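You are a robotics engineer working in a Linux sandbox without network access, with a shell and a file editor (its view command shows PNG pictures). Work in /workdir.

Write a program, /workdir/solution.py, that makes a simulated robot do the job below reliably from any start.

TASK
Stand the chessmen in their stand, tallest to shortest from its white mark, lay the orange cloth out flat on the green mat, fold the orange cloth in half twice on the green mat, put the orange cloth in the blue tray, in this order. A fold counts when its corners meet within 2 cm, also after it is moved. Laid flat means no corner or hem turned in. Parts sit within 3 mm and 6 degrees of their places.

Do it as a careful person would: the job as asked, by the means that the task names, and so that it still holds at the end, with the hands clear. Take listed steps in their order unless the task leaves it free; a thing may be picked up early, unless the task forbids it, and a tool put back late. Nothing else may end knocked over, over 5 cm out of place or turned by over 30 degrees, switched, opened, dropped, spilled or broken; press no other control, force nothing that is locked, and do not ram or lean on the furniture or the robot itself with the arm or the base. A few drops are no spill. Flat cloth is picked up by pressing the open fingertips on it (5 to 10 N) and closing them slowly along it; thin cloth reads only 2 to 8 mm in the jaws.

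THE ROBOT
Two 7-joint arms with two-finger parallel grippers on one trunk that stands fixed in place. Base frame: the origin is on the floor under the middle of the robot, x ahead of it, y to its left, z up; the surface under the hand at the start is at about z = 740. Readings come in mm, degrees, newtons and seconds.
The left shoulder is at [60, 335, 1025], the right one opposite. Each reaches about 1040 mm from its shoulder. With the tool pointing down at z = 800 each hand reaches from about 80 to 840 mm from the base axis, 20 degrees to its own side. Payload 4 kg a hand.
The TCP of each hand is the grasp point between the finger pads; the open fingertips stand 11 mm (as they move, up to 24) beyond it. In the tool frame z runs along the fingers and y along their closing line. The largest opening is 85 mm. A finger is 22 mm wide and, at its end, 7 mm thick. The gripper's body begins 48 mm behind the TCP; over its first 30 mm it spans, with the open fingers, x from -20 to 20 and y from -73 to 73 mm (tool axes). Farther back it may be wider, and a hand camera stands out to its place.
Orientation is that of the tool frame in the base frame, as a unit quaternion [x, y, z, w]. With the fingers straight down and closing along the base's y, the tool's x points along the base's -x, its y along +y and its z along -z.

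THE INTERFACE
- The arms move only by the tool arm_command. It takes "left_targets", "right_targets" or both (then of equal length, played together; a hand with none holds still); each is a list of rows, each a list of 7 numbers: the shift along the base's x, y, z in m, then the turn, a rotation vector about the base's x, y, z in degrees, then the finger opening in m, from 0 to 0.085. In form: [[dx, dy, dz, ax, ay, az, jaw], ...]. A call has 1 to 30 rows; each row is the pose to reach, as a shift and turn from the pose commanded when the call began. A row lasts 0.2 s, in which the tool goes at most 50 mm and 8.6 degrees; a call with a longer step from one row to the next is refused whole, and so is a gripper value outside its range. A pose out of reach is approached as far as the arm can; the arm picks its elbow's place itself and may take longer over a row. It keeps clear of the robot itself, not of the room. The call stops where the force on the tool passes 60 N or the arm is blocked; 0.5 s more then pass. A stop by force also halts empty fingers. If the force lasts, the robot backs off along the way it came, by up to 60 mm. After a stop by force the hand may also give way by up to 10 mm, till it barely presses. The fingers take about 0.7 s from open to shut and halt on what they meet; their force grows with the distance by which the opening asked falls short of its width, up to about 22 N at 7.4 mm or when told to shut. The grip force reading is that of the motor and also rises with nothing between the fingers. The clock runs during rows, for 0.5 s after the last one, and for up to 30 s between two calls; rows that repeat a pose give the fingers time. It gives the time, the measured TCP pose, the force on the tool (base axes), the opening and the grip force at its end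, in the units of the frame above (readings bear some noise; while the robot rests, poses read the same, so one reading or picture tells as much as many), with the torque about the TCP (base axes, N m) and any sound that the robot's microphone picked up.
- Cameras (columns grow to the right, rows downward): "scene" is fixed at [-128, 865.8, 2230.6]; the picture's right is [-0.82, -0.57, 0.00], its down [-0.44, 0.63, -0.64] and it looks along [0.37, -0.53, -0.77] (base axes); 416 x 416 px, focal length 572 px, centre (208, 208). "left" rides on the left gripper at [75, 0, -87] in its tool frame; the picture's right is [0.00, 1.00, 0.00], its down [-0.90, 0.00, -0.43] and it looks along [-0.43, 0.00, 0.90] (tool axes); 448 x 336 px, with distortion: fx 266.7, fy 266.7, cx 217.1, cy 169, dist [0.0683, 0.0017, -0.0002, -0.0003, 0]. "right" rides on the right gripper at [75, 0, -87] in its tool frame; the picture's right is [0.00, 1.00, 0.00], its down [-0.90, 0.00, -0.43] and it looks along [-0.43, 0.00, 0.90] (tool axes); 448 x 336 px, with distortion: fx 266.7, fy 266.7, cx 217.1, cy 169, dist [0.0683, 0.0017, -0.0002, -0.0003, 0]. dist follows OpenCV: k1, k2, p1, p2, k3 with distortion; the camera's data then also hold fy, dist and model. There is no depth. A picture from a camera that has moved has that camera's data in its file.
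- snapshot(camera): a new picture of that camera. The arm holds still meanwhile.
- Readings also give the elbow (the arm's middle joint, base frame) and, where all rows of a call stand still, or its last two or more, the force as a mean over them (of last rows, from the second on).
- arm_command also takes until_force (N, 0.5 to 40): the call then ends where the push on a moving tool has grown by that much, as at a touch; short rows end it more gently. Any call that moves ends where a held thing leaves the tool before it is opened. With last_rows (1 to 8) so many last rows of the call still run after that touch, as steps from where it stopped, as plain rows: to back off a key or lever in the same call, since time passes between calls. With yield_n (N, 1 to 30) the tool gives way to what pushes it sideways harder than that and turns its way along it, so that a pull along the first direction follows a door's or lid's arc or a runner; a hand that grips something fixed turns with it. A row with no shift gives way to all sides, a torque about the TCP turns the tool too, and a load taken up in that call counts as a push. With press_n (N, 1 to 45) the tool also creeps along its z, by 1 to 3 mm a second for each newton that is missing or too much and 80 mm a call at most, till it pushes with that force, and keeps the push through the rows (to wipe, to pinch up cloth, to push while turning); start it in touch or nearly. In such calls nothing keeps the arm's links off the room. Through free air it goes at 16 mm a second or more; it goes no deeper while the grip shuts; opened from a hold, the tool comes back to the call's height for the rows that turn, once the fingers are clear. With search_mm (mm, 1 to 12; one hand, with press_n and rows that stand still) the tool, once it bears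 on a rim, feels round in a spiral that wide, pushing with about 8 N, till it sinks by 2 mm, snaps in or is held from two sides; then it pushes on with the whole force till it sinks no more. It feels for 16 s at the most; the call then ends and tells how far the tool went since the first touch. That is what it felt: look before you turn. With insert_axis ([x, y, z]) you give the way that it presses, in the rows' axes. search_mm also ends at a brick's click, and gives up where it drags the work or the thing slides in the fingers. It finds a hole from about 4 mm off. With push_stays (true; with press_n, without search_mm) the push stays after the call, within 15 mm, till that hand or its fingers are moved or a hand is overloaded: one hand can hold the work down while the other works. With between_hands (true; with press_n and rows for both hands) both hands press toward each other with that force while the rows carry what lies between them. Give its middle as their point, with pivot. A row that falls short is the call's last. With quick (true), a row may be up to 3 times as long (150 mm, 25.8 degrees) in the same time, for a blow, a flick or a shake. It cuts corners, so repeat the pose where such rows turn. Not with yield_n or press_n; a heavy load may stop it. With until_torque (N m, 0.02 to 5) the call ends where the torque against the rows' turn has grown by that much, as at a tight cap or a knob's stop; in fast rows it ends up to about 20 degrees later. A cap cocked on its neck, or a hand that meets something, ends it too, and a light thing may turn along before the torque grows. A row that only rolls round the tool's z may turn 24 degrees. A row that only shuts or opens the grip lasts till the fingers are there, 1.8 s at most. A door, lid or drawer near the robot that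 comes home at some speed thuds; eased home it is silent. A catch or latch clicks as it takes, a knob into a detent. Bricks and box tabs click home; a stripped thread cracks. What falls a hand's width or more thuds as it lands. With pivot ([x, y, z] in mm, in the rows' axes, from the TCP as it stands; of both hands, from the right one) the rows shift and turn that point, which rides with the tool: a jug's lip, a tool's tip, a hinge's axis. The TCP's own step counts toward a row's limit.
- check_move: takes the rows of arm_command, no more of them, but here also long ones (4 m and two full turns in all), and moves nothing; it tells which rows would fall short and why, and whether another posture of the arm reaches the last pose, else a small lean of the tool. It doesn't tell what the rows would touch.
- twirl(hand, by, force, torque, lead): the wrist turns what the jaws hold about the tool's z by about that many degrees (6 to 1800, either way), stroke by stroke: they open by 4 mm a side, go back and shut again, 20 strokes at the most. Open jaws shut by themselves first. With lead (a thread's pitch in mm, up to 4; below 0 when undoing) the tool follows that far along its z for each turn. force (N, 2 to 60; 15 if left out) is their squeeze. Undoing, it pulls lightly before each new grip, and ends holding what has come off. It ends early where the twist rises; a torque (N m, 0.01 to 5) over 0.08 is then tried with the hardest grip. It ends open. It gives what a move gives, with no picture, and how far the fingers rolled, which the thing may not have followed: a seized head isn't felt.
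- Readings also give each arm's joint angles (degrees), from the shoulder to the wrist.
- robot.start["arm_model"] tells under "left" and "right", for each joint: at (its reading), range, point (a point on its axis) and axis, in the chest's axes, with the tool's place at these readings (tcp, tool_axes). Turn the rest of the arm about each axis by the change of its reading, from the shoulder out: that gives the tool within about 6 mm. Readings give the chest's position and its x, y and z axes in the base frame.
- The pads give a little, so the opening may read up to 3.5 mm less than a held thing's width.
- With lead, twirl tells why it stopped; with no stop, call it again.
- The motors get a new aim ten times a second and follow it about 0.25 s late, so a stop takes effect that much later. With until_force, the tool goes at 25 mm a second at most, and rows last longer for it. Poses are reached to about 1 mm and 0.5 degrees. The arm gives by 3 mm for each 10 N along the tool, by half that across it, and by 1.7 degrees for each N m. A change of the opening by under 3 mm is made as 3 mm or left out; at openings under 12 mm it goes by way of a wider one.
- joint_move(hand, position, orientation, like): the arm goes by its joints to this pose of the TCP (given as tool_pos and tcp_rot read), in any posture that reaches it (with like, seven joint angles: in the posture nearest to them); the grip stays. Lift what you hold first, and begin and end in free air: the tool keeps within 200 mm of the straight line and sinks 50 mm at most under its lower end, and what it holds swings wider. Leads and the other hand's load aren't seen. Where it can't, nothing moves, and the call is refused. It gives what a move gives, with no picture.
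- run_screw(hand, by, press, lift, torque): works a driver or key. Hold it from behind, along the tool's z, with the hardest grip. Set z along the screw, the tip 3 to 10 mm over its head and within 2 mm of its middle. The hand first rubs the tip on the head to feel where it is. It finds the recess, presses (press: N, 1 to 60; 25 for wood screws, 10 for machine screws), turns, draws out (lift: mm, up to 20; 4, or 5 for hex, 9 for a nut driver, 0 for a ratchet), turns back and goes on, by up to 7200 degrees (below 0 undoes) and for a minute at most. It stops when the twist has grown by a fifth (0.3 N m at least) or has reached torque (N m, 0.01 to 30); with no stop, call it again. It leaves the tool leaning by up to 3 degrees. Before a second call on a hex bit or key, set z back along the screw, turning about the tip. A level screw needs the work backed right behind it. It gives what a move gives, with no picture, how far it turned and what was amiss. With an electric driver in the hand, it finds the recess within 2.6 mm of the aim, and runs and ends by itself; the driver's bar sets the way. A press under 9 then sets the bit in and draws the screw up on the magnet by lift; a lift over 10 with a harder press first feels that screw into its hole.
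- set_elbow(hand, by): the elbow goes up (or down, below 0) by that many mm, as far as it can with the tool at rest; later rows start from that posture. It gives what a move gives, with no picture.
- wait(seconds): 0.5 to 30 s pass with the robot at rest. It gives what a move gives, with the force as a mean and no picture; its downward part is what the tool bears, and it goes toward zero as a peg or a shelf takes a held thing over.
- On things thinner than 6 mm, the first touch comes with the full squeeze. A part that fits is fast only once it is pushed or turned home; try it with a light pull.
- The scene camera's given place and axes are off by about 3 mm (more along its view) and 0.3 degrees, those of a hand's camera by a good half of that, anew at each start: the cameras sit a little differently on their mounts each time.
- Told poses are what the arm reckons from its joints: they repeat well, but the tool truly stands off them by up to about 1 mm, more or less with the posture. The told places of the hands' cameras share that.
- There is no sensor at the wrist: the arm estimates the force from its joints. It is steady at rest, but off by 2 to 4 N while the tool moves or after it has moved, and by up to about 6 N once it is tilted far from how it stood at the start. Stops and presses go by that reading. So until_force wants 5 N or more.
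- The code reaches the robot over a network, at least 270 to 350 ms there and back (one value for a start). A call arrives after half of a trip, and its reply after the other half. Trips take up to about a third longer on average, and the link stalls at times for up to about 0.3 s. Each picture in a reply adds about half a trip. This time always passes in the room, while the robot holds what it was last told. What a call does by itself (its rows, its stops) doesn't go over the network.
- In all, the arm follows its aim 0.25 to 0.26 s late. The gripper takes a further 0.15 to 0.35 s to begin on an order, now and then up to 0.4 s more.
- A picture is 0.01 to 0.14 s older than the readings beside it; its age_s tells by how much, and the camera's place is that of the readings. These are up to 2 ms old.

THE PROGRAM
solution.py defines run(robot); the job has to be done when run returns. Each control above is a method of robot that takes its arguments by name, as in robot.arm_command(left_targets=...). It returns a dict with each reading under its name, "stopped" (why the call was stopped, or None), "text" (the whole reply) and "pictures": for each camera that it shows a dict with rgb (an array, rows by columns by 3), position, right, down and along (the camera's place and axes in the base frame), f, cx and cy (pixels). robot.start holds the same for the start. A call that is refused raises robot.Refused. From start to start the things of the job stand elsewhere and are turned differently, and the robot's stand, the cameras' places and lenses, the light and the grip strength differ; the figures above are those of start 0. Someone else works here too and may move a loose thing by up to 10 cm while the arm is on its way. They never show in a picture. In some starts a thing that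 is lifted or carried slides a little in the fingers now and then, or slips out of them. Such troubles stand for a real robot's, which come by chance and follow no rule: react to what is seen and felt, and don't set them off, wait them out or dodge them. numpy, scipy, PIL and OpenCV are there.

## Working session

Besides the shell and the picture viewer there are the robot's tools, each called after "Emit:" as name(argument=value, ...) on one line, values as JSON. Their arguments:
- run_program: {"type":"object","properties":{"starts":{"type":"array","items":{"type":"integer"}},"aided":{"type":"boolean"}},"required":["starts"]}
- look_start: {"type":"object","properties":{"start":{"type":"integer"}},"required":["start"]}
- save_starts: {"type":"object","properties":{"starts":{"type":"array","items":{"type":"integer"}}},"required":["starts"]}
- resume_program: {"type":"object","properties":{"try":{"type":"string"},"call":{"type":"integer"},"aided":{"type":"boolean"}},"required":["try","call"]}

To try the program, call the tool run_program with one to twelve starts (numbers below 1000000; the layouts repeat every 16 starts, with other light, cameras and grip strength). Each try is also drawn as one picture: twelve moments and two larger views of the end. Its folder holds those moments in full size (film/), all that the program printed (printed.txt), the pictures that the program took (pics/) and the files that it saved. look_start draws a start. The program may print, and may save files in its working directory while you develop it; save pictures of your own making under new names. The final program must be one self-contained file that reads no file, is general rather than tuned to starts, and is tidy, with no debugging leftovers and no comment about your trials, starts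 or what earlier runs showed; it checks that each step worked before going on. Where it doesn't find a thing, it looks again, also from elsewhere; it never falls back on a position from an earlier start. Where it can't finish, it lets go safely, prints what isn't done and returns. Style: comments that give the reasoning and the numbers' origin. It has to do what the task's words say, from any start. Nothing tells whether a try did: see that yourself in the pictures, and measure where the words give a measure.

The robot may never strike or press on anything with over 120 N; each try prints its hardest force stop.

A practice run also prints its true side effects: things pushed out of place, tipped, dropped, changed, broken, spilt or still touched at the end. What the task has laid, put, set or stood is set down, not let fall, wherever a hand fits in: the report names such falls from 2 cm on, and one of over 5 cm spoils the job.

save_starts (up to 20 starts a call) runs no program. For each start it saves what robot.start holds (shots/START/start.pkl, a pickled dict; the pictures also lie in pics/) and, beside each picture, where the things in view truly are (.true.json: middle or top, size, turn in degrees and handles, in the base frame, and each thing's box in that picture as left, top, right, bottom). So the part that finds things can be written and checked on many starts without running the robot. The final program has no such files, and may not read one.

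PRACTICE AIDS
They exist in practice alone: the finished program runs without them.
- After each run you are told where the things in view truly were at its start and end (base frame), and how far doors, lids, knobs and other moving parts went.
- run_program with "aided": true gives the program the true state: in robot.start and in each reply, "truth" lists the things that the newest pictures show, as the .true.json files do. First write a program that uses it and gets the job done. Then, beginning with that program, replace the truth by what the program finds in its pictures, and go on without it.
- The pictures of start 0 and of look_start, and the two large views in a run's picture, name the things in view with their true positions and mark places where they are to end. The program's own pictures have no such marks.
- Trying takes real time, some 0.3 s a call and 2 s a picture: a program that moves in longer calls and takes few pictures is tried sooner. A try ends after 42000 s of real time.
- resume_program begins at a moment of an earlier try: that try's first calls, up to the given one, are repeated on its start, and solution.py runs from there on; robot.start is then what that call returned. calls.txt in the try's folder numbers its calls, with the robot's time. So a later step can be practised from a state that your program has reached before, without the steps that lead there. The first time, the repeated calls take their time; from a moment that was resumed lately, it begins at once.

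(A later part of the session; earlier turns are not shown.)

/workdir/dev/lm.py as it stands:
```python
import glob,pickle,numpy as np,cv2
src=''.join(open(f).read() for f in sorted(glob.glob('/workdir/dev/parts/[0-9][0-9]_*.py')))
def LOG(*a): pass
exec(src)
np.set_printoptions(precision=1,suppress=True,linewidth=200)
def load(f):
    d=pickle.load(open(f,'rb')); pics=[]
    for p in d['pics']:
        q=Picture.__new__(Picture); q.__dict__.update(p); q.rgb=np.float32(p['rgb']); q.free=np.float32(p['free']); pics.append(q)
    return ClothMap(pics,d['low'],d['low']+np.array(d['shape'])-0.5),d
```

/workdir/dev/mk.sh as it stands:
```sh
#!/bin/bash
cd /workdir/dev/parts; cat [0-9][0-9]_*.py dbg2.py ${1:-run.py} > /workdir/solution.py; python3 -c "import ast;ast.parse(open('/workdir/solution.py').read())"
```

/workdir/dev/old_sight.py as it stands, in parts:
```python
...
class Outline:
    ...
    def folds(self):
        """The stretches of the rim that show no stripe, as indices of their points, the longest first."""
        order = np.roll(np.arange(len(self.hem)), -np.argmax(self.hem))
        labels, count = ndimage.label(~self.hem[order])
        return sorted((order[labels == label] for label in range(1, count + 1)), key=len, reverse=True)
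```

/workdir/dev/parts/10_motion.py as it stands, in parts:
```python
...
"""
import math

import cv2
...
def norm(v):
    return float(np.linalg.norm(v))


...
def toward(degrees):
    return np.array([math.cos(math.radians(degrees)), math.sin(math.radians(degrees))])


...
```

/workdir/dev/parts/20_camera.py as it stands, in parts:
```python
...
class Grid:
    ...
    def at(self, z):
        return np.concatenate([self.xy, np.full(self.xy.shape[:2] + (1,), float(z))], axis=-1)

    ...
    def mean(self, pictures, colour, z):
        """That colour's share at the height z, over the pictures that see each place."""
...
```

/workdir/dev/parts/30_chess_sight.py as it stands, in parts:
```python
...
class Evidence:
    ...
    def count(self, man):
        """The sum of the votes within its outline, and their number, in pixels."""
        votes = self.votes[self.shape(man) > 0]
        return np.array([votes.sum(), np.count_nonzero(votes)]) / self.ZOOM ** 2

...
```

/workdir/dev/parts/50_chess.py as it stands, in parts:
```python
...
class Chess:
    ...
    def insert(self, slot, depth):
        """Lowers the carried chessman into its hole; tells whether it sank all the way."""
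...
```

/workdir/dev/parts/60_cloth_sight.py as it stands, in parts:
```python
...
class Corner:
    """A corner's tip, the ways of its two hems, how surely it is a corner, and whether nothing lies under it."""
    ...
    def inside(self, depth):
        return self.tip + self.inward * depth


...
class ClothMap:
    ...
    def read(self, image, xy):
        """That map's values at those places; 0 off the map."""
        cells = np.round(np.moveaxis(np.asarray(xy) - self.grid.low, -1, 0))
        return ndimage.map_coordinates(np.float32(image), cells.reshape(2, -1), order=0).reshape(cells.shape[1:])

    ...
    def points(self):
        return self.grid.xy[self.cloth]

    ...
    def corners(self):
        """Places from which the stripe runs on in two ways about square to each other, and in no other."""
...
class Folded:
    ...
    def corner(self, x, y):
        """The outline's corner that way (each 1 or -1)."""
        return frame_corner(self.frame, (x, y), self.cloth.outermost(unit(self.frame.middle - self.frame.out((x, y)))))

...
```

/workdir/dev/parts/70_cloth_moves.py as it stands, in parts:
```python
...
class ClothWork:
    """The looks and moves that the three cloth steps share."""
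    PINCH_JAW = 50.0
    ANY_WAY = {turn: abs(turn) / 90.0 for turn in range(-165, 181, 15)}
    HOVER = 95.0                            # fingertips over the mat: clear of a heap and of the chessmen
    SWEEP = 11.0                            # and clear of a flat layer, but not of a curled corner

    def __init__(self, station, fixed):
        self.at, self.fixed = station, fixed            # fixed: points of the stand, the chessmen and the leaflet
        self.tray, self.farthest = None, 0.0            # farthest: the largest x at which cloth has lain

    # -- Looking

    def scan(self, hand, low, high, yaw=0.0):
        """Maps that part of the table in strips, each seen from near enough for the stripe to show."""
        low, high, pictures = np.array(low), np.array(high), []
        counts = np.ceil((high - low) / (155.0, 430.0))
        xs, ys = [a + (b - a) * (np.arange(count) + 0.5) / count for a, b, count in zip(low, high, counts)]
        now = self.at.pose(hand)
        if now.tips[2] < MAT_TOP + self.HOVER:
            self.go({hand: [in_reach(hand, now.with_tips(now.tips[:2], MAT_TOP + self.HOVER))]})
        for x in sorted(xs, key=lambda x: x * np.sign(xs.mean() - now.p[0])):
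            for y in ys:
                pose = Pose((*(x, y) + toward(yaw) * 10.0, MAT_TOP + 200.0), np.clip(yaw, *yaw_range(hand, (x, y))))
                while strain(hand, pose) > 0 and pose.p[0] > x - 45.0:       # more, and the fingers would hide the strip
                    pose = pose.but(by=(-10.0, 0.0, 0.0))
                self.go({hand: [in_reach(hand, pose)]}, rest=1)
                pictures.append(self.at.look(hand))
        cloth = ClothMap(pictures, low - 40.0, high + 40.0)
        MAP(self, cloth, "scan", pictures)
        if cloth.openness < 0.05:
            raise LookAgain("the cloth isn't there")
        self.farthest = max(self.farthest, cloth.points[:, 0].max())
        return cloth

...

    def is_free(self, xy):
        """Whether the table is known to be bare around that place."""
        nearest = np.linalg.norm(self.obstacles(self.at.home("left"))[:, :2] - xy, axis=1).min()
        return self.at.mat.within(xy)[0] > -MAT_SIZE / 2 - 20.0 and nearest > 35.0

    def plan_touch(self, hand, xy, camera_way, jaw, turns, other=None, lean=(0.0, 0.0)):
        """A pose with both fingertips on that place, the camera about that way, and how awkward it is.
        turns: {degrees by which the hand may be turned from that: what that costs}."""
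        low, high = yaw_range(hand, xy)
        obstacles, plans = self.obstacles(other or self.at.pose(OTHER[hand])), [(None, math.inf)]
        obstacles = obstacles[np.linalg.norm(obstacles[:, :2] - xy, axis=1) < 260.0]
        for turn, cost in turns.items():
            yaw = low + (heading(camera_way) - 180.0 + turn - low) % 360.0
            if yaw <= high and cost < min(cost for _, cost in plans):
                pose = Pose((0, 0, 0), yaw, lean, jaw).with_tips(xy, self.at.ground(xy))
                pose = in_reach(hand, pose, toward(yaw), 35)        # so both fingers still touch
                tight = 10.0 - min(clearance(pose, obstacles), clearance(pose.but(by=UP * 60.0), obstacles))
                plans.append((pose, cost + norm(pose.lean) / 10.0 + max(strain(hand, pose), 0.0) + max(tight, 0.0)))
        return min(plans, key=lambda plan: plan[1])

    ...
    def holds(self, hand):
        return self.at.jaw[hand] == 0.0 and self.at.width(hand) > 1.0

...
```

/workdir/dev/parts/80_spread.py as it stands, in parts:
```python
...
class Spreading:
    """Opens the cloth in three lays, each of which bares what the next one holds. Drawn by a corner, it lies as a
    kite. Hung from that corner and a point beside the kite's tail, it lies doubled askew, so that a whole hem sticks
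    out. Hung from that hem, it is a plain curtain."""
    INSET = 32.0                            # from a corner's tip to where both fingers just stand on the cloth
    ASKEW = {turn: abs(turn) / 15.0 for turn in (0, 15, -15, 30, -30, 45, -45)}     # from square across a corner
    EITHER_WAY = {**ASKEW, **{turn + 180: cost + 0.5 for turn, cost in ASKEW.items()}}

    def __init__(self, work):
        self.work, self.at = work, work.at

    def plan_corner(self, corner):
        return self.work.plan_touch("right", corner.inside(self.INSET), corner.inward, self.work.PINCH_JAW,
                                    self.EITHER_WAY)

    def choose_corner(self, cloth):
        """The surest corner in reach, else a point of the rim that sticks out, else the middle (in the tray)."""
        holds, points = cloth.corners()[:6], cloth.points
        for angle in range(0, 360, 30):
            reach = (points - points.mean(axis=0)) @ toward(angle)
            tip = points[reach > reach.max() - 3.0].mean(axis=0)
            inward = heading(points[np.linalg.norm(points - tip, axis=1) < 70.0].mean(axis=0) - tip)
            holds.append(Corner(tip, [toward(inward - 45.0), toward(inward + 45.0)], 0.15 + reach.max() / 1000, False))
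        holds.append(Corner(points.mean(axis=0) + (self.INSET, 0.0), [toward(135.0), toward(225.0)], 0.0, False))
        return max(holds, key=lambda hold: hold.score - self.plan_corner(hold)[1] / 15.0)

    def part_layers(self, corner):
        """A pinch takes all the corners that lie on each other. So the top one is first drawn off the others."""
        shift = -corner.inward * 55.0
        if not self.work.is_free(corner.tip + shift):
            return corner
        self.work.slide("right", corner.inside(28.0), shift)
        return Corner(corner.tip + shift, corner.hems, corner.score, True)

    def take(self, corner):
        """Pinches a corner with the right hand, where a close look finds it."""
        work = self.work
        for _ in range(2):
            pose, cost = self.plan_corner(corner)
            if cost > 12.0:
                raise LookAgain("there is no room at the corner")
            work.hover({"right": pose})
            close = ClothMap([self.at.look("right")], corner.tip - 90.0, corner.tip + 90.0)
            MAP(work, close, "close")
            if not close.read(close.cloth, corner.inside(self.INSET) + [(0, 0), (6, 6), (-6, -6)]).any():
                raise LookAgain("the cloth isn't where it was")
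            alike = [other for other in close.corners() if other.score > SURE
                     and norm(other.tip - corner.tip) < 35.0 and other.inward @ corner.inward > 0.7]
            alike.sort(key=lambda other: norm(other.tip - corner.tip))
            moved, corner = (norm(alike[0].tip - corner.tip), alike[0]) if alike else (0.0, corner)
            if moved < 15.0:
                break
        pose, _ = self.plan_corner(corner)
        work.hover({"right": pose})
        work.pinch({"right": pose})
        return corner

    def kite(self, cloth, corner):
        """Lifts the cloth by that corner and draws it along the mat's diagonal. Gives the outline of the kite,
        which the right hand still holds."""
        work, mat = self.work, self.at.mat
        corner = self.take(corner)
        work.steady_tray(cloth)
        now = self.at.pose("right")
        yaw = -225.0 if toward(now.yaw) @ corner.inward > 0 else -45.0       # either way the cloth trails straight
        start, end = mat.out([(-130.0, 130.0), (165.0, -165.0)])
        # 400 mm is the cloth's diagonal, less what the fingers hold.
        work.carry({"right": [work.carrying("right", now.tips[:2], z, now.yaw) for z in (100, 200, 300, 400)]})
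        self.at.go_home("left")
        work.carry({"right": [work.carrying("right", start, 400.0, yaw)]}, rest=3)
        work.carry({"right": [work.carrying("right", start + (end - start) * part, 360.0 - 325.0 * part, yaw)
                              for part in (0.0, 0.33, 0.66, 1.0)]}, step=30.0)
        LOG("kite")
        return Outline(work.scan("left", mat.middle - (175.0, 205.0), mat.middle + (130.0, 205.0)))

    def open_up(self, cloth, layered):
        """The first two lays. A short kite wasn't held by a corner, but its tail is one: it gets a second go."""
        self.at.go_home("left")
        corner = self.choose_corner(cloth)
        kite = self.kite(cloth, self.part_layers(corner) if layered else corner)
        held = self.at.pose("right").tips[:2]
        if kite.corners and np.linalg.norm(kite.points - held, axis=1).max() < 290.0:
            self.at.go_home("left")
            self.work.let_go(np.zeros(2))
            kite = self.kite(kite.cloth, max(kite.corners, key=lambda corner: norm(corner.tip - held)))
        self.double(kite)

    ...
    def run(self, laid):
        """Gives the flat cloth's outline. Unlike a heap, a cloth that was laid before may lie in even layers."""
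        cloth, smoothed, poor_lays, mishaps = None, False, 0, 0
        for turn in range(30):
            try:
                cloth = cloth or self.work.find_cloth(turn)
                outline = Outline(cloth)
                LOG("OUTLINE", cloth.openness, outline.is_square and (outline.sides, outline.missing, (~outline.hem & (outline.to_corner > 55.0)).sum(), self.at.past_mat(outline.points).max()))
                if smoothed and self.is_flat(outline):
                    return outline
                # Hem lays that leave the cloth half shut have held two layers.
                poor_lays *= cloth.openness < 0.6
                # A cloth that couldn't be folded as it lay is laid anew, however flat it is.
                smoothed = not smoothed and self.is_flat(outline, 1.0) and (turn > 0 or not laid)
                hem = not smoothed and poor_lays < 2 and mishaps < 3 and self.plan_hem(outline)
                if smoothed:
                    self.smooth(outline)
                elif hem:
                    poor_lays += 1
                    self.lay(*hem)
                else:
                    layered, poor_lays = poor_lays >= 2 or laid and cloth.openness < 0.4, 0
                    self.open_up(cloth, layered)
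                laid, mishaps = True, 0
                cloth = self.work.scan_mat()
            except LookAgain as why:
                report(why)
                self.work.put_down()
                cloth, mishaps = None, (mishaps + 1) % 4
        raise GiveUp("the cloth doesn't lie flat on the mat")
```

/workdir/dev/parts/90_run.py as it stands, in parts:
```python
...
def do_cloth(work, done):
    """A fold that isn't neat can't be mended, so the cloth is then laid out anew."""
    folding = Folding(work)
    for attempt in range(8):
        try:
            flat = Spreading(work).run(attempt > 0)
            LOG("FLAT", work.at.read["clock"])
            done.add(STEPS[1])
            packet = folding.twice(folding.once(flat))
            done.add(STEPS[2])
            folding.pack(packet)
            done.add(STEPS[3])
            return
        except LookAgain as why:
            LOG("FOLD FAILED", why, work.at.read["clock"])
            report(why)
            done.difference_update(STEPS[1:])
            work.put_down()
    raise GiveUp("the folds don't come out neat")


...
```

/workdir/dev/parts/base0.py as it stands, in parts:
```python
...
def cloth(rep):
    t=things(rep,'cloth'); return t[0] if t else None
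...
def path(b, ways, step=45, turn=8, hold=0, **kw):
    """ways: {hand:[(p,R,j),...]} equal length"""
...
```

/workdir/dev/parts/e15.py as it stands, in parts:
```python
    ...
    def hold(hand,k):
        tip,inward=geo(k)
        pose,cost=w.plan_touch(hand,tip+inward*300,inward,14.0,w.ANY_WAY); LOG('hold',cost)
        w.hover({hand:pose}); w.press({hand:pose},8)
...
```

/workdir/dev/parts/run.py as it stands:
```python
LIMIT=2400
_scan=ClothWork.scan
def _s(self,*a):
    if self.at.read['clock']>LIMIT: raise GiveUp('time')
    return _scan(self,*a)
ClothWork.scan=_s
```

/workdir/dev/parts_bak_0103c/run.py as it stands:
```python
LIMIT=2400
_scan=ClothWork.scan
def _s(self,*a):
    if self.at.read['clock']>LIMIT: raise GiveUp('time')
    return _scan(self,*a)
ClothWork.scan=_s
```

View /workdir/dev/v.png

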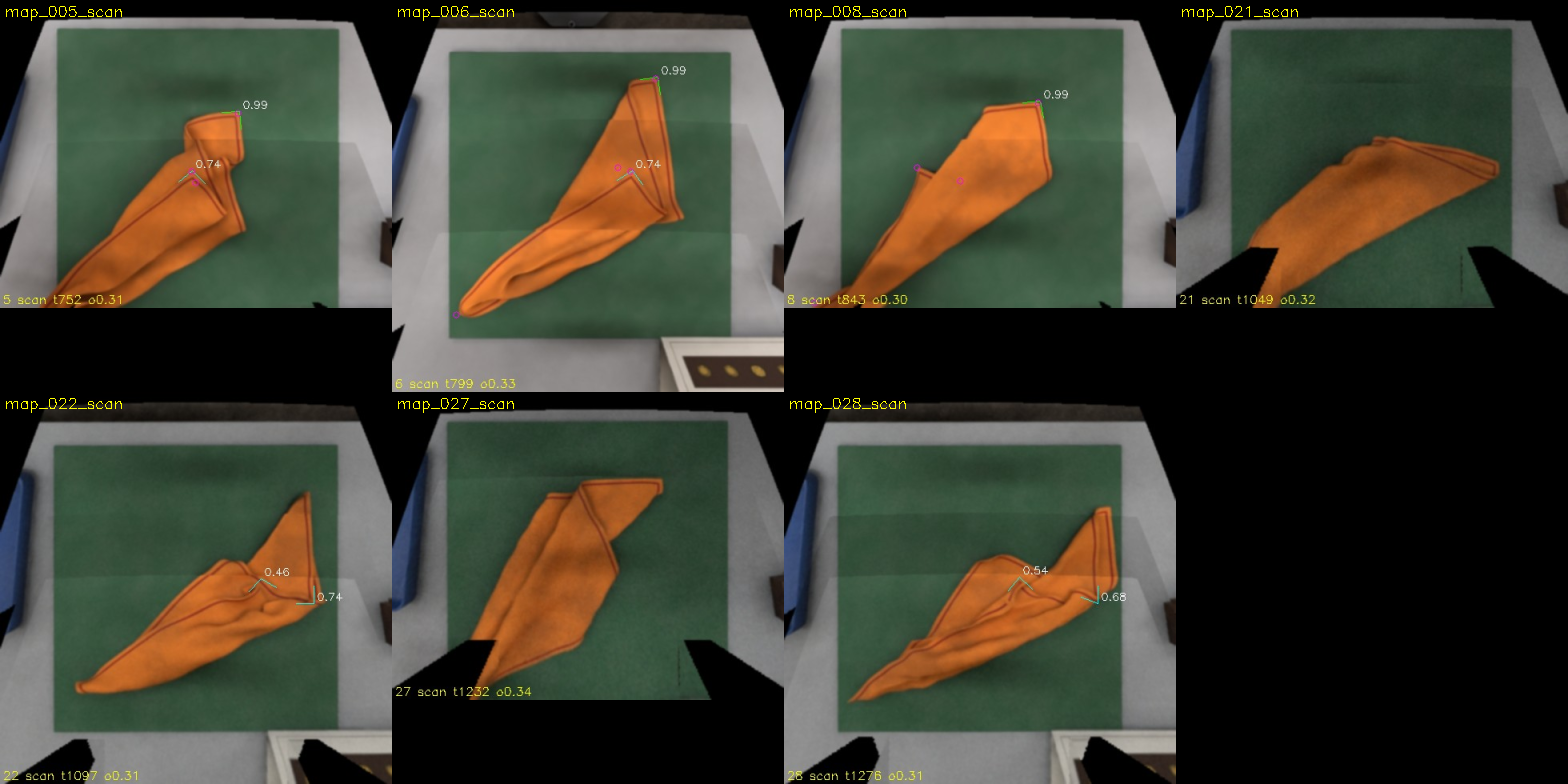

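```bash
cd /workdir && python3 - <<'EOF'
p='dev/parts/80_spread.py'
s=open(p).read()
def rep(a,b,n=1):
    global s
    assert s.count(a)>=1,a
    s=s.replace(a,b)
rep('''    INSET = 32.0                            # from a corner's tip to where both fingers just stand on the cloth
''','''    INSET = 32.0                            # from a corner's tip to where both fingers just stand on the cloth
    DEEP = 58.0                             # and to where they are well off the hems, so that they take one layer only
''')
rep('''    def plan_corner(self, corner):
        return self.work.plan_touch("right", corner.inside(self.INSET), corner.inward, self.work.PINCH_JAW,
                                    self.EITHER_WAY)

    def choose_corner(self, cloth):
        """The surest corner in reach, else a point of the rim that sticks out, else the middle (in the tray)."""
''','''    def plan_corner(self, corner, inset):
        return self.work.plan_touch("right", corner.inside(inset), corner.inward, self.work.PINCH_JAW, self.EITHER_WAY)

    def choose_corner(self, cloth, inset):
        """The surest corner in reach, else a point of the rim that sticks out, else the middle (in the tray)."""
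''')
rep('''        holds.append(Corner(points.mean(axis=0) + (self.INSET, 0.0), [toward(135.0), toward(225.0)], 0.0, False))
        return max(holds, key=lambda hold: hold.score - self.plan_corner(hold)[1] / 15.0)
''','''        holds.append(Corner(middle + (inset, 0.0), [toward(135.0), toward(225.0)], 0.0, False))

        def merit(hold):
            # Hung by one of its ends, a narrow roll keeps its lengthwise folds.
            end_of_roll = cloth.openness < 0.4 and norm(hold.tip - middle) > 165.0
            return hold.score - 0.55 * end_of_roll - self.plan_corner(hold, inset)[1] / 15.0

        return max(holds, key=merit)
''')
rep('''        holds, points = cloth.corners()[:6], cloth.points
''','''        holds, points, middle = cloth.corners()[:6], cloth.points, cloth.points.mean(axis=0)
''')
rep("reach = (points - points.mean(axis=0)) @ toward(angle)","reach = (points - middle) @ toward(angle)")
a=s.index("    def part_layers"); b=s.index("    def take(self")
s=s[:a]+s[b:]
rep("def take(self, corner):","def take(self, corner, inset):")
rep("pose, cost = self.plan_corner(corner)","pose, cost = self.plan_corner(corner, inset)")
rep("corner.inside(self.INSET) + [(0, 0)","corner.inside(inset) + [(0, 0)")
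rep("pose, _ = self.plan_corner(corner)","pose, _ = self.plan_corner(corner, inset)")
rep("def kite(self, cloth, corner):","def kite(self, cloth, corner, inset):")
rep("corner = self.take(corner)","corner = self.take(corner, inset)")
rep('''    def open_up(self, cloth, layered):''','''    def open_up(self, cloth, inset):''')
rep('''        corner = self.choose_corner(cloth)
        kite = self.kite(cloth, self.part_layers(corner) if layered else corner)
''','''        kite = self.kite(cloth, self.choose_corner(cloth, inset), inset)
''')
rep("key=lambda corner: norm(corner.tip - held)))","key=lambda corner: norm(corner.tip - held)), self.INSET)")
rep("self.open_up(cloth, layered)","self.open_up(cloth, self.DEEP if layered else self.INSET)")
rep("for turn in range(30):\n            try:\n                cloth = cloth or","for turn in self.work.turns():\n            try:\n                cloth = cloth or")
open(p,'w').write(s)

p='dev/parts/70_cloth_moves.py'
s=open(p).read()
a=s.index("    def is_free"); b=s.index("    def plan_touch")
s=s[:a]+s[b:]
rep('''    SWEEP = 11.0                            # and clear of a flat layer, but not of a curled corner
''','''    SWEEP = 11.0                            # and clear of a flat layer, but not of a curled corner
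    PATIENCE = 4500.0                       # seconds: six times what the job takes when nothing has to be redone
''')
rep('''    # -- Looking
''','''    def turns(self):
        """Counts the goes at a step, for as long as there is time."""
        return itertools.takewhile(lambda _: self.at.read["clock"] < self.PATIENCE, itertools.count())

    # -- Looking
''')
open(p,'w').write(s)
p='dev/parts/10_motion.py'
s=open(p).read()
rep("import math\n","import itertools\nimport math\n")
open(p,'w').write(s)
p='dev/parts/90_run.py'
s=open(p).read()
rep("for attempt in range(8):","for attempt in work.turns():")
open(p,'w').write(s)
EOF
cat > dev/t2.py <<'EOF'
import sys; sys.path.insert(0,'dev')
from lm import *
from multiprocessing import Pool
def job(f):
    m,d=load(f); mid=m.points.mean(0); cs=m.corners()
    return f[5:-17],round(m.openness,2),[(round(c.score,2),round(norm(c.tip-mid))) for c in cs[:2]]
R=Pool(4).map(job,sorted(glob.glob('runs/12[59]_*/map_001_scan.pkl')+glob.glob('runs/130_*/map_001_scan.pkl')))
print(sorted([r[2][0][1] for r in R if r[2]]))
EOF
python3 dev/t2.py; python3 dev/release.py; python3 dev/undef.py u; cat dev/release.py | head -40
```

```text
[37, 48, 49, 50, 54, 57, 67, 70, 73, 74, 78, 78, 89, 90, 97, 98, 100, 100, 101, 101, 104, 105, 106, 106, 106, 107, 112, 115, 115, 116, 116, 117, 117, 119, 119, 119]
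1456 121 while strain(hand, pose) > 0 and pose.p[0] > x - 45.0:       # more, a
2140 lines
import ast,glob,sys
src=''.join(open(f).read() for f in sorted(glob.glob('/workdir/dev/parts/[0-9][0-9]_*.py')))
L=src.split('\n'); drop=set()
for n in ast.walk(ast.parse(src)):
    if isinstance(n,ast.Expr) and isinstance(n.value,ast.Call) and isinstance(n.value.func,ast.Name) and n.value.func.id in('LOG','TRUE','STATE','MAP','TT'):
        drop|=set(range(n.lineno-1,n.end_lineno))
out='\n'.join(l for i,l in enumerate(L) if i not in drop and not l.endswith('# DEBUG'))
ast.parse(out); open('/workdir/solution.py','w').write(out)
for i,l in enumerate(out.split('\n')):
    if len(l)>120: print(i+1,len(l),l.strip()[:70])
print(len(out.split('\n')),'lines')
```

```bash
cd /workdir && sed -i 's/x - 45.0:       # more, and the fingers would hide the strip/x - 45.0:       # from farther, the fingers hide the strip/' dev/parts/70_cloth_moves.py && echo "ClothWork.PATIENCE=2600.0" > dev/parts/run.py && bash dev/mk.sh run.py
```

```text
(no output)
```

Emit:
run_program(starts=[172,173,174,175,176,177,178,179,181,182,184,186])

```text
start 172: the program ran to its end; ended at 741 s after 344 calls; force stops 0; side effects: none; picture: runs/146_start172/film.png
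truly, at the start (base frame, mm): walnut display stand middle [620.0, 334.0, 750.0], turned 80.0 degrees; brass king middle [417.0, 270.0, 780.0], turned -74.0 degrees; brass queen middle [460.0, 439.0, 775.0], turned 49.0 degrees; brass bishop middle [423.0, 177.0, 770.0], turned 160.0 degrees; brass rook middle [510.0, 330.0, 765.0], turned 44.0 degrees; brass pawn middle [344.0, 212.0, 761.0], turned 3.0 degrees; brass pawn middle [513.0, 195.0, 761.0], turned -101.0 degrees; orange cloth middle [741.0, -383.0, 756.0], its own corners [[718.0, -296.0, 741.0], [638.0, -363.0, 741.0], [834.0, -431.0, 741.0], [763.0, -299.0, 743.0]], 31% lying open; green mat top [512.0, -30.0, 744.0], turned 90.0 degrees; blue tray top [436.0, -352.0, 744.0], turned 84.0 degrees; chessmen leaflet middle [786.0, 270.0, 873.0], turned -90.0 degrees; blue tray middle [436.0, -352.0, 752.0], turned -96.0 degrees
truly, at the end (base frame, mm): walnut display stand middle [620.0, 334.0, 750.0], turned 80.0 degrees; brass king middle [603.0, 230.0, 792.0], turned -75.0 degrees; brass queen middle [610.0, 272.0, 787.0], turned 48.0 degrees; brass bishop middle [617.0, 313.0, 782.0], turned 162.0 degrees; brass rook middle [624.0, 354.0, 777.0], turned 43.0 degrees; brass pawn middle [638.0, 437.0, 773.0], turned 6.0 degrees; brass pawn middle [631.0, 396.0, 773.0], turned -98.0 degrees; orange cloth middle [429.0, -347.0, 748.0], its own corners [[363.0, -281.0, 745.0], [362.0, -277.0, 752.0], [358.0, -274.0, 751.0], [367.0, -273.0, 751.0]], 27% lying open; green mat top [512.0, -30.0, 744.0], turned 90.0 degrees; blue tray top [436.0, -352.0, 744.0], turned 84.0 degrees; blue tray middle [436.0, -352.0, 752.0], turned -96.0 degrees; red tape gun middle [408.0, 747.0, 769.0], turned 5.0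 degrees
All done.

start 173: the program ran to its end; ended at 1715 s after 778 calls; force stops 0; side effects: none; picture: runs/146_start173/film.png
truly, at the start (base frame, mm): walnut display stand middle [526.0, 282.0, 750.0], turned -90.0 degrees; brass king middle [452.0, 253.0, 780.0], turned -95.0 degrees; brass queen middle [369.0, 173.0, 775.0], turned -166.0 degrees; brass bishop middle [319.0, 184.0, 770.0], turned 99.0 degrees; brass rook middle [378.0, 296.0, 765.0], turned 82.0 degrees; brass pawn middle [384.0, 125.0, 761.0], turned -10.0 degrees; brass pawn middle [346.0, 224.0, 761.0], turned -69.0 degrees; orange cloth middle [657.0, -364.0, 759.0], its own corners [[540.0, -345.0, 741.0], [588.0, -419.0, 755.0], [703.0, -331.0, 770.0], [669.0, -264.0, 748.0]], 26% lying open; green mat top [462.0, -80.0, 744.0], turned 90.0 degrees; blue tray top [425.0, -435.0, 744.0], turned 82.0 degrees; blue tray middle [425.0, -435.0, 752.0], turned -98.0 degrees; chessmen leaflet middle [736.0, 220.0, 873.0], turned -90.0 degrees
truly, at the end (base frame, mm): walnut display stand middle [526.0, 282.0, 750.0], turned -90.0 degrees; brass king middle [525.0, 387.0, 792.0], turned -171.0 degrees; brass queen middle [526.0, 345.0, 787.0], turned -125.0 degrees; brass bishop middle [526.0, 303.0, 782.0], turned 110.0 degrees; brass rook middle [526.0, 261.0, 777.0], turned 95.0 degrees; brass pawn middle [527.0, 177.0, 773.0], turned 119.0 degrees; brass pawn middle [526.0, 219.0, 773.0], turned -56.0 degrees; orange cloth middle [428.0, -440.0, 748.0], its own corners [[372.0, -357.0, 747.0], [376.0, -355.0, 748.0], [376.0, -357.0, 752.0], [373.0, -361.0, 745.0]], 27% lying open; green mat top [462.0, -80.0, 744.0], turned 90.0 degrees; blue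 tray top [429.0, -441.0, 744.0], turned 79.0 degrees; blue tray middle [429.0, -441.0, 752.0], turned -101.0 degrees
Looking again: stopped in row 3 (left hand): the held thing left the tool; the commanded pose is now the measured one.
Looking again: stopped in row 4 (left hand): the held thing left the tool; the commanded pose is now the measured one.
Looking again: stopped in row 3 (left hand): the held thing left the tool; the commanded pose is now the measured one.
Looking again: no chessman is in the fingers.
Looking again: the pawn isn't where it was.
Looking again: stopped in row 6 (right hand): the held thing left the tool; the commanded pose is now the measured one.
Looking again: the arms would meet.
Looking again: the arms would meet.
Looking again: the arms would meet.
Looking again: the arms would meet.
All done.

start 174: the program ran to its end; ended at 931 s after 441 calls; force stops 0; side effects: none; picture: runs/146_start174/film.png
truly, at the start (base frame, mm): walnut display stand middle [583.0, 457.0, 750.0], turned 78.0 degrees; brass king middle [429.0, 284.0, 780.0], turned -89.0 degrees; brass queen middle [638.0, 286.0, 775.0], turned 62.0 degrees; brass bishop middle [485.0, 311.0, 770.0], turned -155.0 degrees; brass rook middle [464.0, 428.0, 765.0], turned -13.0 degrees; brass pawn middle [604.0, 217.0, 761.0], turned -40.0 degrees; brass pawn middle [437.0, 513.0, 761.0], turned 89.0 degrees; orange cloth middle [818.0, -307.0, 757.0], its own corners [[725.0, -247.0, 741.0], [720.0, -332.0, 758.0], [920.0, -340.0, 741.0], [826.0, -214.0, 744.0]], 32% lying open; green mat top [562.0, 20.0, 744.0], turned 90.0 degrees; blue tray top [508.0, -328.0, 744.0], turned 73.0 degrees; blue tray middle [508.0, -328.0, 752.0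], turned -107.0 degrees; chessmen leaflet middle [836.0, 320.0, 873.0], turned -90.0 degrees
truly, at the end (base frame, mm): walnut display stand middle [583.0, 457.0, 750.0], turned 78.0 degrees; brass king middle [561.0, 354.0, 792.0], turned -89.0 degrees; brass queen middle [570.0, 395.0, 787.0], turned 58.0 degrees; brass bishop middle [579.0, 437.0, 782.0], turned -139.0 degrees; brass rook middle [587.0, 478.0, 777.0], turned -17.0 degrees; brass pawn middle [596.0, 519.0, 773.0], turned -44.0 degrees; brass pawn middle [605.0, 560.0, 773.0], turned 87.0 degrees; orange cloth middle [504.0, -324.0, 748.0], its own corners [[452.0, -246.0, 745.0], [458.0, -240.0, 750.0], [453.0, -240.0, 749.0], [460.0, -235.0, 745.0]], 27% lying open; green mat top [562.0, 20.0, 744.0], turned 90.0 degrees; blue tray top [508.0, -329.0, 744.0], turned 73.0 degrees; blue tray middle [508.0, -329.0, 752.0], turned -107.0 degrees
Looking again: the bishop isn't where it was.
All done.

start 175: the program ran to its end; ended at 1220 s after 525 calls; force stops 0; side effects: none; picture: runs/146_start175/film.png
truly, at the start (base frame, mm): walnut display stand middle [581.0, 254.0, 750.0], turned -86.0 degrees; brass king middle [513.0, 174.0, 780.0], turned -118.0 degrees; brass queen middle [508.0, 242.0, 775.0], turned 51.0 degrees; brass bishop middle [392.0, 238.0, 770.0], turned 110.0 degrees; brass rook middle [653.0, 248.0, 765.0], turned -158.0 degrees; brass pawn middle [641.0, 90.0, 761.0], turned 85.0 degrees; brass pawn middle [410.0, 285.0, 761.0], turned 20.0 degrees; orange cloth middle [749.0, -473.0, 758.0], its own corners [[706.0, -395.0, 745.0], [662.0, -476.0, 758.0], [846.0, -508.0, 741.0], [745.0, -391.0, 753.0]], 28% lying open; green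 mat top [562.0, -130.0, 744.0], turned 90.0 degrees; blue tray top [511.0, -456.0, 744.0], turned 79.0 degrees; red tape gun middle [459.0, 647.0, 769.0], turned 5.0 degrees; blue tray middle [511.0, -456.0, 752.0], turned -101.0 degrees; brown carton right wall middle [420.0, 875.0, 744.0], turned to 2.0 degrees (shut 90.0, open 0.0); brown carton right top flap middle [500.0, 875.0, 744.0], turned to -0.0 degrees (shut 90.0, open 0.0); brown carton right bottom flap middle [340.0, 875.0, 744.0], turned to -0.0 degrees (shut 90.0, open 0.0); brown carton back wall middle [420.0, 905.0, 751.0], turned to 178.0 degrees (shut 90.0, open 0.0)
truly, at the end (base frame, mm): walnut display stand middle [581.0, 255.0, 750.0], turned -86.0 degrees; brass king middle [573.0, 360.0, 792.0], turned -105.0 degrees; brass queen middle [576.0, 318.0, 787.0], turned 65.0 degrees; brass bishop middle [580.0, 276.0, 782.0], turned 126.0 degrees; brass rook middle [583.0, 234.0, 777.0], turned -140.0 degrees; brass pawn middle [586.0, 192.0, 773.0], turned 103.0 degrees; brass pawn middle [589.0, 150.0, 773.0], turned 34.0 degrees; orange cloth middle [505.0, -450.0, 748.0], its own corners [[444.0, -370.0, 751.0], [447.0, -373.0, 756.0], [444.0, -379.0, 745.0], [446.0, -371.0, 749.0]], 27% lying open; green mat top [562.0, -130.0, 744.0], turned 90.0 degrees; blue tray top [511.0, -456.0, 744.0], turned 79.0 degrees; blue tray middle [511.0, -456.0, 752.0], turned -101.0 degrees; red tape gun middle [459.0, 647.0, 769.0], turned 5.0 degrees
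truly, parts that move: brown carton right wall turns from 90 (shut) to 0 (open) degrees: 2 at the start, 2 to 2 on the way, 2 at the end; brown carton right top flap turns from 90 (shut) to 0 (open) degrees: -0 at the start, -0 to -0 on the way, -0 at the end; brown carton right bottom flap turns from 90 (shut) to 0 (open) degrees: -0 at the start, -0 to -0 on the way, -0 at the end; brown carton back wall turns from 90 (shut) to 0 (open) degrees: 178 at the start, 178 to 178 on the way, 178 at the end
Looking again: the cloth doesn't lie neatly folded.
All done.

start 176: the program ran to its end; ended at 730 s after 345 calls; force stops 0; side effects: none; picture: runs/146_start176/film.png
truly, at the start (base frame, mm): walnut display stand middle [554.0, 265.0, 750.0], turned -87.0 degrees; brass king middle [433.0, 175.0, 780.0], turned -81.0 degrees; brass bishop middle [622.0, 199.0, 770.0], turned -60.0 degrees; brass rook middle [492.0, 254.0, 765.0], turned 3.0 degrees; brass pawn middle [489.0, 160.0, 761.0], turned -56.0 degrees; brass pawn middle [449.0, 334.0, 761.0], turned 17.0 degrees; orange cloth middle [748.0, -396.0, 759.0], its own corners [[668.0, -360.0, 741.0], [669.0, -449.0, 754.0], [839.0, -385.0, 751.0], [753.0, -307.0, 746.0]], 31% lying open; green mat top [512.0, -80.0, 744.0], turned 90.0 degrees; blue tray top [483.0, -405.0, 744.0], turned 93.0 degrees; chessmen leaflet middle [786.0, 220.0, 873.0], turned -90.0 degrees; blue tray middle [483.0, -405.0, 752.0], turned -87.0 degrees
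truly, at the end (base frame, mm): walnut display stand middle [554.0, 266.0, 750.0], turned -87.0 degrees; brass king middle [550.0, 371.0, 792.0], turned -68.0 degrees; brass queen middle [551.0, 329.0, 787.0], turned 139.0 degrees; brass bishop middle [553.0, 287.0, 782.0], turned -47.0 degrees; brass rook middle [555.0, 245.0, 777.0], turned 14.0 degrees; brass pawn middle [558.0, 203.0, 773.0], turned -44.0 degrees; brass pawn middle [559.0, 161.0, 773.0], turned 33.0 degrees; orange cloth middle [483.0, -399.0, 748.0], its own corners [[413.0, -330.0, 747.0], [417.0, -328.0, 747.0], [413.0, -328.0, 749.0], [413.0, -334.0, 745.0]], 27% lying open; green mat top [512.0, -80.0, 744.0], turned 90.0 degrees; blue tray top [483.0, -405.0, 744.0], turned 93.0 degrees; blue tray middle [483.0, -405.0, 752.0], turned -87.0 degrees; red tape gun middle [408.0, 697.0, 769.0], turned 5.0 degrees
All done.

start 177: the program ran to its end; ended at 858 s after 372 calls; force stops 0; side effects: none; picture: runs/146_start177/film.png
truly, at the start (base frame, mm): walnut display stand middle [588.0, 250.0, 750.0], turned -93.0 degrees; brass king middle [432.0, 146.0, 780.0], turned -103.0 degrees; brass queen middle [446.0, 99.0, 775.0], turned 20.0 degrees; brass bishop middle [511.0, 252.0, 770.0], turned 147.0 degrees; brass rook middle [691.0, 120.0, 765.0], turned 0.0 degrees; brass pawn middle [395.0, 243.0, 761.0], turned -156.0 degrees; brass pawn middle [639.0, 93.0, 761.0], turned 7.0 degrees; orange cloth middle [746.0, -413.0, 760.0], its own corners [[632.0, -375.0, 763.0], [663.0, -449.0, 753.0], [861.0, -411.0, 741.0], [727.0, -330.0, 754.0]], 29% lying open; green mat top [562.0, -130.0, 744.0], turned 90.0 degrees; blue tray top [492.0, -479.0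, 744.0], turned 97.0 degrees; blue tray middle [492.0, -479.0, 752.0], turned -83.0 degrees
truly, at the end (base frame, mm): walnut display stand middle [588.0, 250.0, 750.0], turned -93.0 degrees; brass king middle [594.0, 354.0, 792.0], turned -99.0 degrees; brass queen middle [591.0, 313.0, 787.0], turned 29.0 degrees; brass bishop middle [589.0, 271.0, 782.0], turned 150.0 degrees; brass rook middle [587.0, 229.0, 777.0], turned 7.0 degrees; brass pawn middle [584.0, 188.0, 773.0], turned -151.0 degrees; brass pawn middle [583.0, 145.0, 773.0], turned 15.0 degrees; orange cloth middle [489.0, -478.0, 748.0], its own corners [[411.0, -417.0, 748.0], [413.0, -422.0, 750.0], [416.0, -420.0, 745.0], [413.0, -417.0, 747.0]], 27% lying open; green mat top [562.0, -130.0, 744.0], turned 90.0 degrees; blue tray top [492.0, -479.0, 744.0], turned 97.0 degrees; blue tray middle [492.0, -479.0, 752.0], turned -83.0 degrees
All done.

start 178: the program ran to its end; ended at 836 s after 385 calls; force stops 0; side effects: none; picture: runs/146_start178/film.png
truly, at the start (base frame, mm): walnut display stand middle [564.0, 392.0, 750.0], turned -107.0 degrees; brass king middle [429.0, 331.0, 780.0], turned -112.0 degrees; brass queen middle [379.0, 227.0, 775.0], turned -27.0 degrees; brass bishop middle [470.0, 264.0, 770.0], turned 26.0 degrees; brass rook middle [381.0, 335.0, 765.0], turned -32.0 degrees; brass pawn middle [333.0, 231.0, 761.0], turned 56.0 degrees; brass pawn middle [425.0, 479.0, 761.0], turned -101.0 degrees; orange cloth middle [726.0, -320.0, 758.0], its own corners [[649.0, -271.0, 743.0], [640.0, -360.0, 753.0], [825.0, -323.0, 743.0], [736.0, -219.0, 743.0]], 32% lying open; green mat top [512.0, 20.0, 744.0], turned 90.0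 degrees; blue tray top [431.0, -339.0, 744.0], turned 94.0 degrees; blue tray middle [431.0, -339.0, 752.0], turned -86.0 degrees; chessmen leaflet middle [786.0, 320.0, 873.0], turned -90.0 degrees
truly, at the end (base frame, mm): walnut display stand middle [564.0, 392.0, 750.0], turned -107.0 degrees; brass king middle [595.0, 493.0, 792.0], turned -120.0 degrees; brass queen middle [582.0, 452.0, 787.0], turned -30.0 degrees; brass bishop middle [570.0, 413.0, 782.0], turned 14.0 degrees; brass rook middle [557.0, 372.0, 777.0], turned -43.0 degrees; brass pawn middle [546.0, 332.0, 773.0], turned 46.0 degrees; brass pawn middle [532.0, 292.0, 773.0], turned -109.0 degrees; orange cloth middle [429.0, -334.0, 748.0], its own corners [[352.0, -269.0, 747.0], [361.0, -266.0, 748.0], [360.0, -267.0, 750.0], [353.0, -273.0, 745.0]], 27% lying open; green mat top [512.0, 20.0, 744.0], turned 90.0 degrees; blue tray top [431.0, -339.0, 744.0], turned 94.0 degrees; blue tray middle [431.0, -339.0, 752.0], turned -86.0 degrees
Looking again: stopped in row 3 (left hand): the held thing left the tool; the commanded pose is now the measured one.
All done.

start 179: the program ran to its end; ended at 1601 s after 678 calls; force stops 0; side effects: none; picture: runs/146_start179/film.png
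truly, at the start (base frame, mm): walnut display stand middle [556.0, 436.0, 750.0], turned 88.0 degrees; brass king middle [423.0, 389.0, 780.0], turned -68.0 degrees; brass queen middle [491.0, 298.0, 775.0], turned -144.0 degrees; brass bishop middle [433.0, 323.0, 770.0], turned 145.0 degrees; brass rook middle [494.0, 459.0, 765.0], turned 119.0 degrees; brass pawn middle [385.0, 316.0, 761.0], turned -42.0 degrees; brass pawn middle [375.0, 395.0, 761.0], turned 166.0 degrees; orange cloth middle [663.0, -273.0, 756.0], its own corners [[614.0, -178.0, 756.0], [564.0, -277.0, 741.0], [772.0, -310.0, 741.0], [747.0, -177.0, 741.0]], 38% lying open; green mat top [462.0, 70.0, 744.0], turned 90.0 degrees; blue tray top [413.0, -266.0, 744.0], turned 76.0 degrees; chessmen leaflet middle [736.0, 370.0, 873.0], turned -90.0 degrees; blue tray middle [413.0, -266.0, 752.0], turned -104.0 degrees
truly, at the end (base frame, mm): walnut display stand middle [557.0, 436.0, 750.0], turned 88.0 degrees; brass king middle [553.0, 331.0, 792.0], turned -62.0 degrees; brass queen middle [555.0, 373.0, 787.0], turned -140.0 degrees; brass bishop middle [556.0, 415.0, 782.0], turned 146.0 degrees; brass rook middle [558.0, 457.0, 777.0], turned 126.0 degrees; brass pawn middle [560.0, 541.0, 773.0], turned -31.0 degrees; brass pawn middle [559.0, 499.0, 773.0], turned 174.0 degrees; orange cloth middle [414.0, -262.0, 748.0], its own corners [[365.0, -176.0, 747.0], [369.0, -181.0, 745.0], [368.0, -174.0, 749.0], [370.0, -173.0, 748.0]], 27% lying open; green mat top [462.0, 70.0, 744.0], turned 90.0 degrees; blue tray top [413.0, -266.0, 744.0], turned 76.0 degrees; blue tray middle [413.0, -266.0, 752.0], turned -104.0 degrees; chessmen leaflet middle [736.0, 370.0, 873.0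], turned -90.0 degrees
Looking again: stopped in row 14 (right hand): the held thing left the tool; the commanded pose is now the measured one.
Looking again: the cloth doesn't lie neatly folded.
All done.

start 181: the program ran to its end; ended at 1239 s after 544 calls; force stops 0; side effects: none; picture: runs/146_start181/film.png
truly, at the start (base frame, mm): walnut display stand middle [575.0, 412.0, 750.0], turned 126.0 degrees; brass king middle [404.0, 340.0, 780.0], turned -64.0 degrees; brass queen middle [375.0, 219.0, 775.0], turned -119.0 degrees; brass bishop middle [447.0, 363.0, 770.0], turned 130.0 degrees; brass rook middle [355.0, 346.0, 765.0], turned -19.0 degrees; brass pawn middle [415.0, 408.0, 761.0], turned -140.0 degrees; brass pawn middle [353.0, 429.0, 761.0], turned 103.0 degrees; orange cloth middle [680.0, -333.0, 759.0], its own corners [[620.0, -261.0, 742.0], [585.0, -353.0, 752.0], [784.0, -364.0, 741.0], [721.0, -239.0, 741.0]], 33% lying open; green mat top [512.0, 20.0, 744.0], turned 90.0 degrees; blue tray top [443.0, -307.0, 744.0], turned 103.0 degrees; chessmen leaflet middle [786.0, 320.0, 873.0], turned -90.0 degrees; blue tray middle [443.0, -307.0, 752.0], turned -77.0 degrees
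truly, at the end (base frame, mm): walnut display stand middle [575.0, 412.0, 750.0], turned 126.0 degrees; brass king middle [636.0, 327.0, 792.0], turned -16.0 degrees; brass queen middle [612.0, 361.0, 787.0], turned -76.0 degrees; brass bishop middle [588.0, 395.0, 782.0], turned 173.0 degrees; brass rook middle [563.0, 429.0, 777.0], turned 29.0 degrees; brass pawn middle [538.0, 463.0, 773.0], turned -91.0 degrees; brass pawn middle [514.0, 497.0, 773.0], turned 150.0 degrees; orange cloth middle [438.0, -303.0, 748.0], its own corners [[353.0, -252.0, 751.0], [355.0, -254.0, 759.0], [354.0, -257.0, 745.0], [354.0, -252.0, 746.0]], 27% lying open; green mat top [512.0, 20.0, 744.0], turned 90.0 degrees; blue tray top [443.0, -307.0, 744.0], turned 103.0 degrees; blue tray middle [443.0, -307.0, 752.0], turned -77.0 degrees
Looking again: the cloth doesn't lie neatly folded.
All done.

start 182: the program ran to its end; ended at 1141 s after 547 calls; force stops 0; side effects: none; picture: runs/146_start182/film.png
truly, at the start (base frame, mm): walnut display stand middle [638.0, 326.0, 750.0], turned -91.0 degrees; brass king middle [523.0, 223.0, 780.0], turned -88.0 degrees; brass queen middle [444.0, 397.0, 775.0], turned 146.0 degrees; brass bishop middle [723.0, 190.0, 770.0], turned -25.0 degrees; brass rook middle [546.0, 325.0, 765.0], turned 95.0 degrees; brass pawn middle [461.0, 261.0, 761.0], turned 45.0 degrees; brass pawn middle [699.0, 392.0, 761.0], turned -19.0 degrees; orange cloth middle [808.0, -362.0, 758.0], its own corners [[738.0, -312.0, 744.0], [715.0, -395.0, 756.0], [905.0, -367.0, 742.0], [885.0, -251.0, 741.0]], 34% lying open; green mat top [612.0, -30.0, 744.0], turned 90.0 degrees; blue tray top [559.0, -392.0, 744.0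], turned 71.0 degrees; blue tray middle [559.0, -392.0, 752.0], turned -109.0 degrees; chessmen leaflet middle [886.0, 270.0, 873.0], turned -90.0 degrees
truly, at the end (base frame, mm): walnut display stand middle [637.0, 327.0, 750.0], turned -91.0 degrees; brass king middle [639.0, 432.0, 792.0], turned -64.0 degrees; brass queen middle [638.0, 390.0, 787.0], turned -9.0 degrees; brass bishop middle [637.0, 348.0, 782.0], turned -16.0 degrees; brass rook middle [637.0, 306.0, 777.0], turned 104.0 degrees; brass pawn middle [636.0, 264.0, 773.0], turned 56.0 degrees; brass pawn middle [635.0, 222.0, 773.0], turned 30.0 degrees; orange cloth middle [561.0, -388.0, 748.0], its own corners [[518.0, -297.0, 747.0], [525.0, -297.0, 748.0], [522.0, -298.0, 749.0], [521.0, -302.0, 745.0]], 27% lying open; green mat top [612.0, -30.0, 744.0], turned 90.0 degrees; blue tray top [559.0, -392.0, 744.0], turned 71.0 degrees; blue tray middle [559.0, -392.0, 752.0], turned -109.0 degrees
Looking again: stopped in row 6 (left hand): the held thing left the tool; the commanded pose is now the measured one.
Looking again: stopped in row 3 (left hand): the held thing left the tool; the commanded pose is now the measured one.
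Looking again: the queen isn't where it was.
All done.

start 184: the program ran to its end; ended at 893 s after 445 calls; force stops 0; side effects: none; picture: runs/146_start184/film.png
truly, at the start (base frame, mm): walnut display stand middle [565.0, 350.0, 750.0], turned -91.0 degrees; brass king middle [379.0, 285.0, 780.0], turned -96.0 degrees; brass queen middle [363.0, 244.0, 775.0], turned -61.0 degrees; brass bishop middle [420.0, 310.0, 770.0], turned 111.0 degrees; brass rook middle [359.0, 373.0, 765.0], turned 63.0 degrees; brass pawn middle [475.0, 353.0, 761.0], turned 70.0 degrees; brass pawn middle [467.0, 489.0, 761.0], turned 53.0 degrees; orange cloth middle [697.0, -311.0, 758.0], its own corners [[626.0, -257.0, 741.0], [607.0, -344.0, 754.0], [799.0, -300.0, 741.0], [676.0, -232.0, 744.0]], 28% lying open; green mat top [512.0, 20.0, 744.0], turned 90.0 degrees; blue tray top [438.0, -330.0, 744.0], turned 98.0 degrees; blue tray middle [438.0, -330.0, 752.0], turned -82.0 degrees; chessmen leaflet middle [786.0, 320.0, 873.0], turned -90.0 degrees
truly, at the end (base frame, mm): walnut display stand middle [566.0, 350.0, 750.0], turned -91.0 degrees; brass king middle [568.0, 455.0, 792.0], turned -84.0 degrees; brass queen middle [567.0, 413.0, 787.0], turned -51.0 degrees; brass bishop middle [566.0, 371.0, 782.0], turned 119.0 degrees; brass rook middle [565.0, 329.0, 777.0], turned 71.0 degrees; brass pawn middle [564.0, 288.0, 773.0], turned 77.0 degrees; brass pawn middle [563.0, 245.0, 773.0], turned 57.0 degrees; orange cloth middle [431.0, -325.0, 748.0], its own corners [[354.0, -273.0, 745.0], [353.0, -271.0, 750.0], [349.0, -266.0, 749.0], [354.0, -266.0, 747.0]], 27% lying open; green mat top [512.0, 20.0, 744.0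], turned 90.0 degrees; blue tray top [438.0, -330.0, 744.0], turned 98.0 degrees; blue tray middle [438.0, -330.0, 752.0], turned -82.0 degrees
Looking again: the cloth isn't where it was.
Looking again: the cloth isn't where it was.
Looking again: the cloth isn't where it was.
All done.

start 186: the program ran to its end; ended at 746 s after 358 calls; force stops 0; side effects: none; picture: runs/146_start186/film.png
truly, at the start (base frame, mm): walnut display stand middle [637.0, 288.0, 750.0], turned -81.0 degrees; brass king middle [475.0, 138.0, 780.0], turned -68.0 degrees; brass queen middle [476.0, 380.0, 775.0], turned 122.0 degrees; brass bishop middle [550.0, 230.0, 770.0], turned -24.0 degrees; brass rook middle [550.0, 143.0, 765.0], turned 138.0 degrees; brass pawn middle [481.0, 196.0, 761.0], turned 138.0 degrees; brass pawn middle [460.0, 331.0, 761.0], turned -11.0 degrees; orange cloth middle [835.0, -335.0, 758.0], its own corners [[755.0, -290.0, 749.0], [752.0, -386.0, 751.0], [936.0, -330.0, 741.0], [875.0, -206.0, 741.0]], 35% lying open; green mat top [612.0, -80.0, 744.0], turned 90.0 degrees; blue tray top [556.0, -390.0, 744.0], turned 85.0 degrees; blue tray middle [556.0, -390.0, 752.0], turned -95.0 degrees; chessmen leaflet middle [886.0, 220.0, 873.0], turned -90.0 degrees
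truly, at the end (base frame, mm): walnut display stand middle [637.0, 288.0, 750.0], turned -82.0 degrees; brass king middle [622.0, 392.0, 792.0], turned -30.0 degrees; brass queen middle [628.0, 350.0, 787.0], turned 142.0 degrees; brass bishop middle [633.0, 309.0, 782.0], turned -4.0 degrees; brass rook middle [640.0, 268.0, 777.0], turned 157.0 degrees; brass pawn middle [646.0, 225.0, 773.0], turned 155.0 degrees; brass pawn middle [652.0, 184.0, 773.0], turned 4.0 degrees; orange cloth middle [553.0, -389.0, 748.0], its own corners [[488.0, -315.0, 748.0], [495.0, -308.0, 748.0], [493.0, -312.0, 749.0], [490.0, -318.0, 746.0]], 27% lying open; green mat top [612.0, -80.0, 744.0], turned 90.0 degrees; blue tray top [556.0, -390.0, 744.0], turned 85.0 degrees; blue tray middle [556.0, -390.0, 752.0], turned -95.0 degrees; red tape gun middle [508.0, 697.0, 769.0], turned 5.0 degrees
All done.
```

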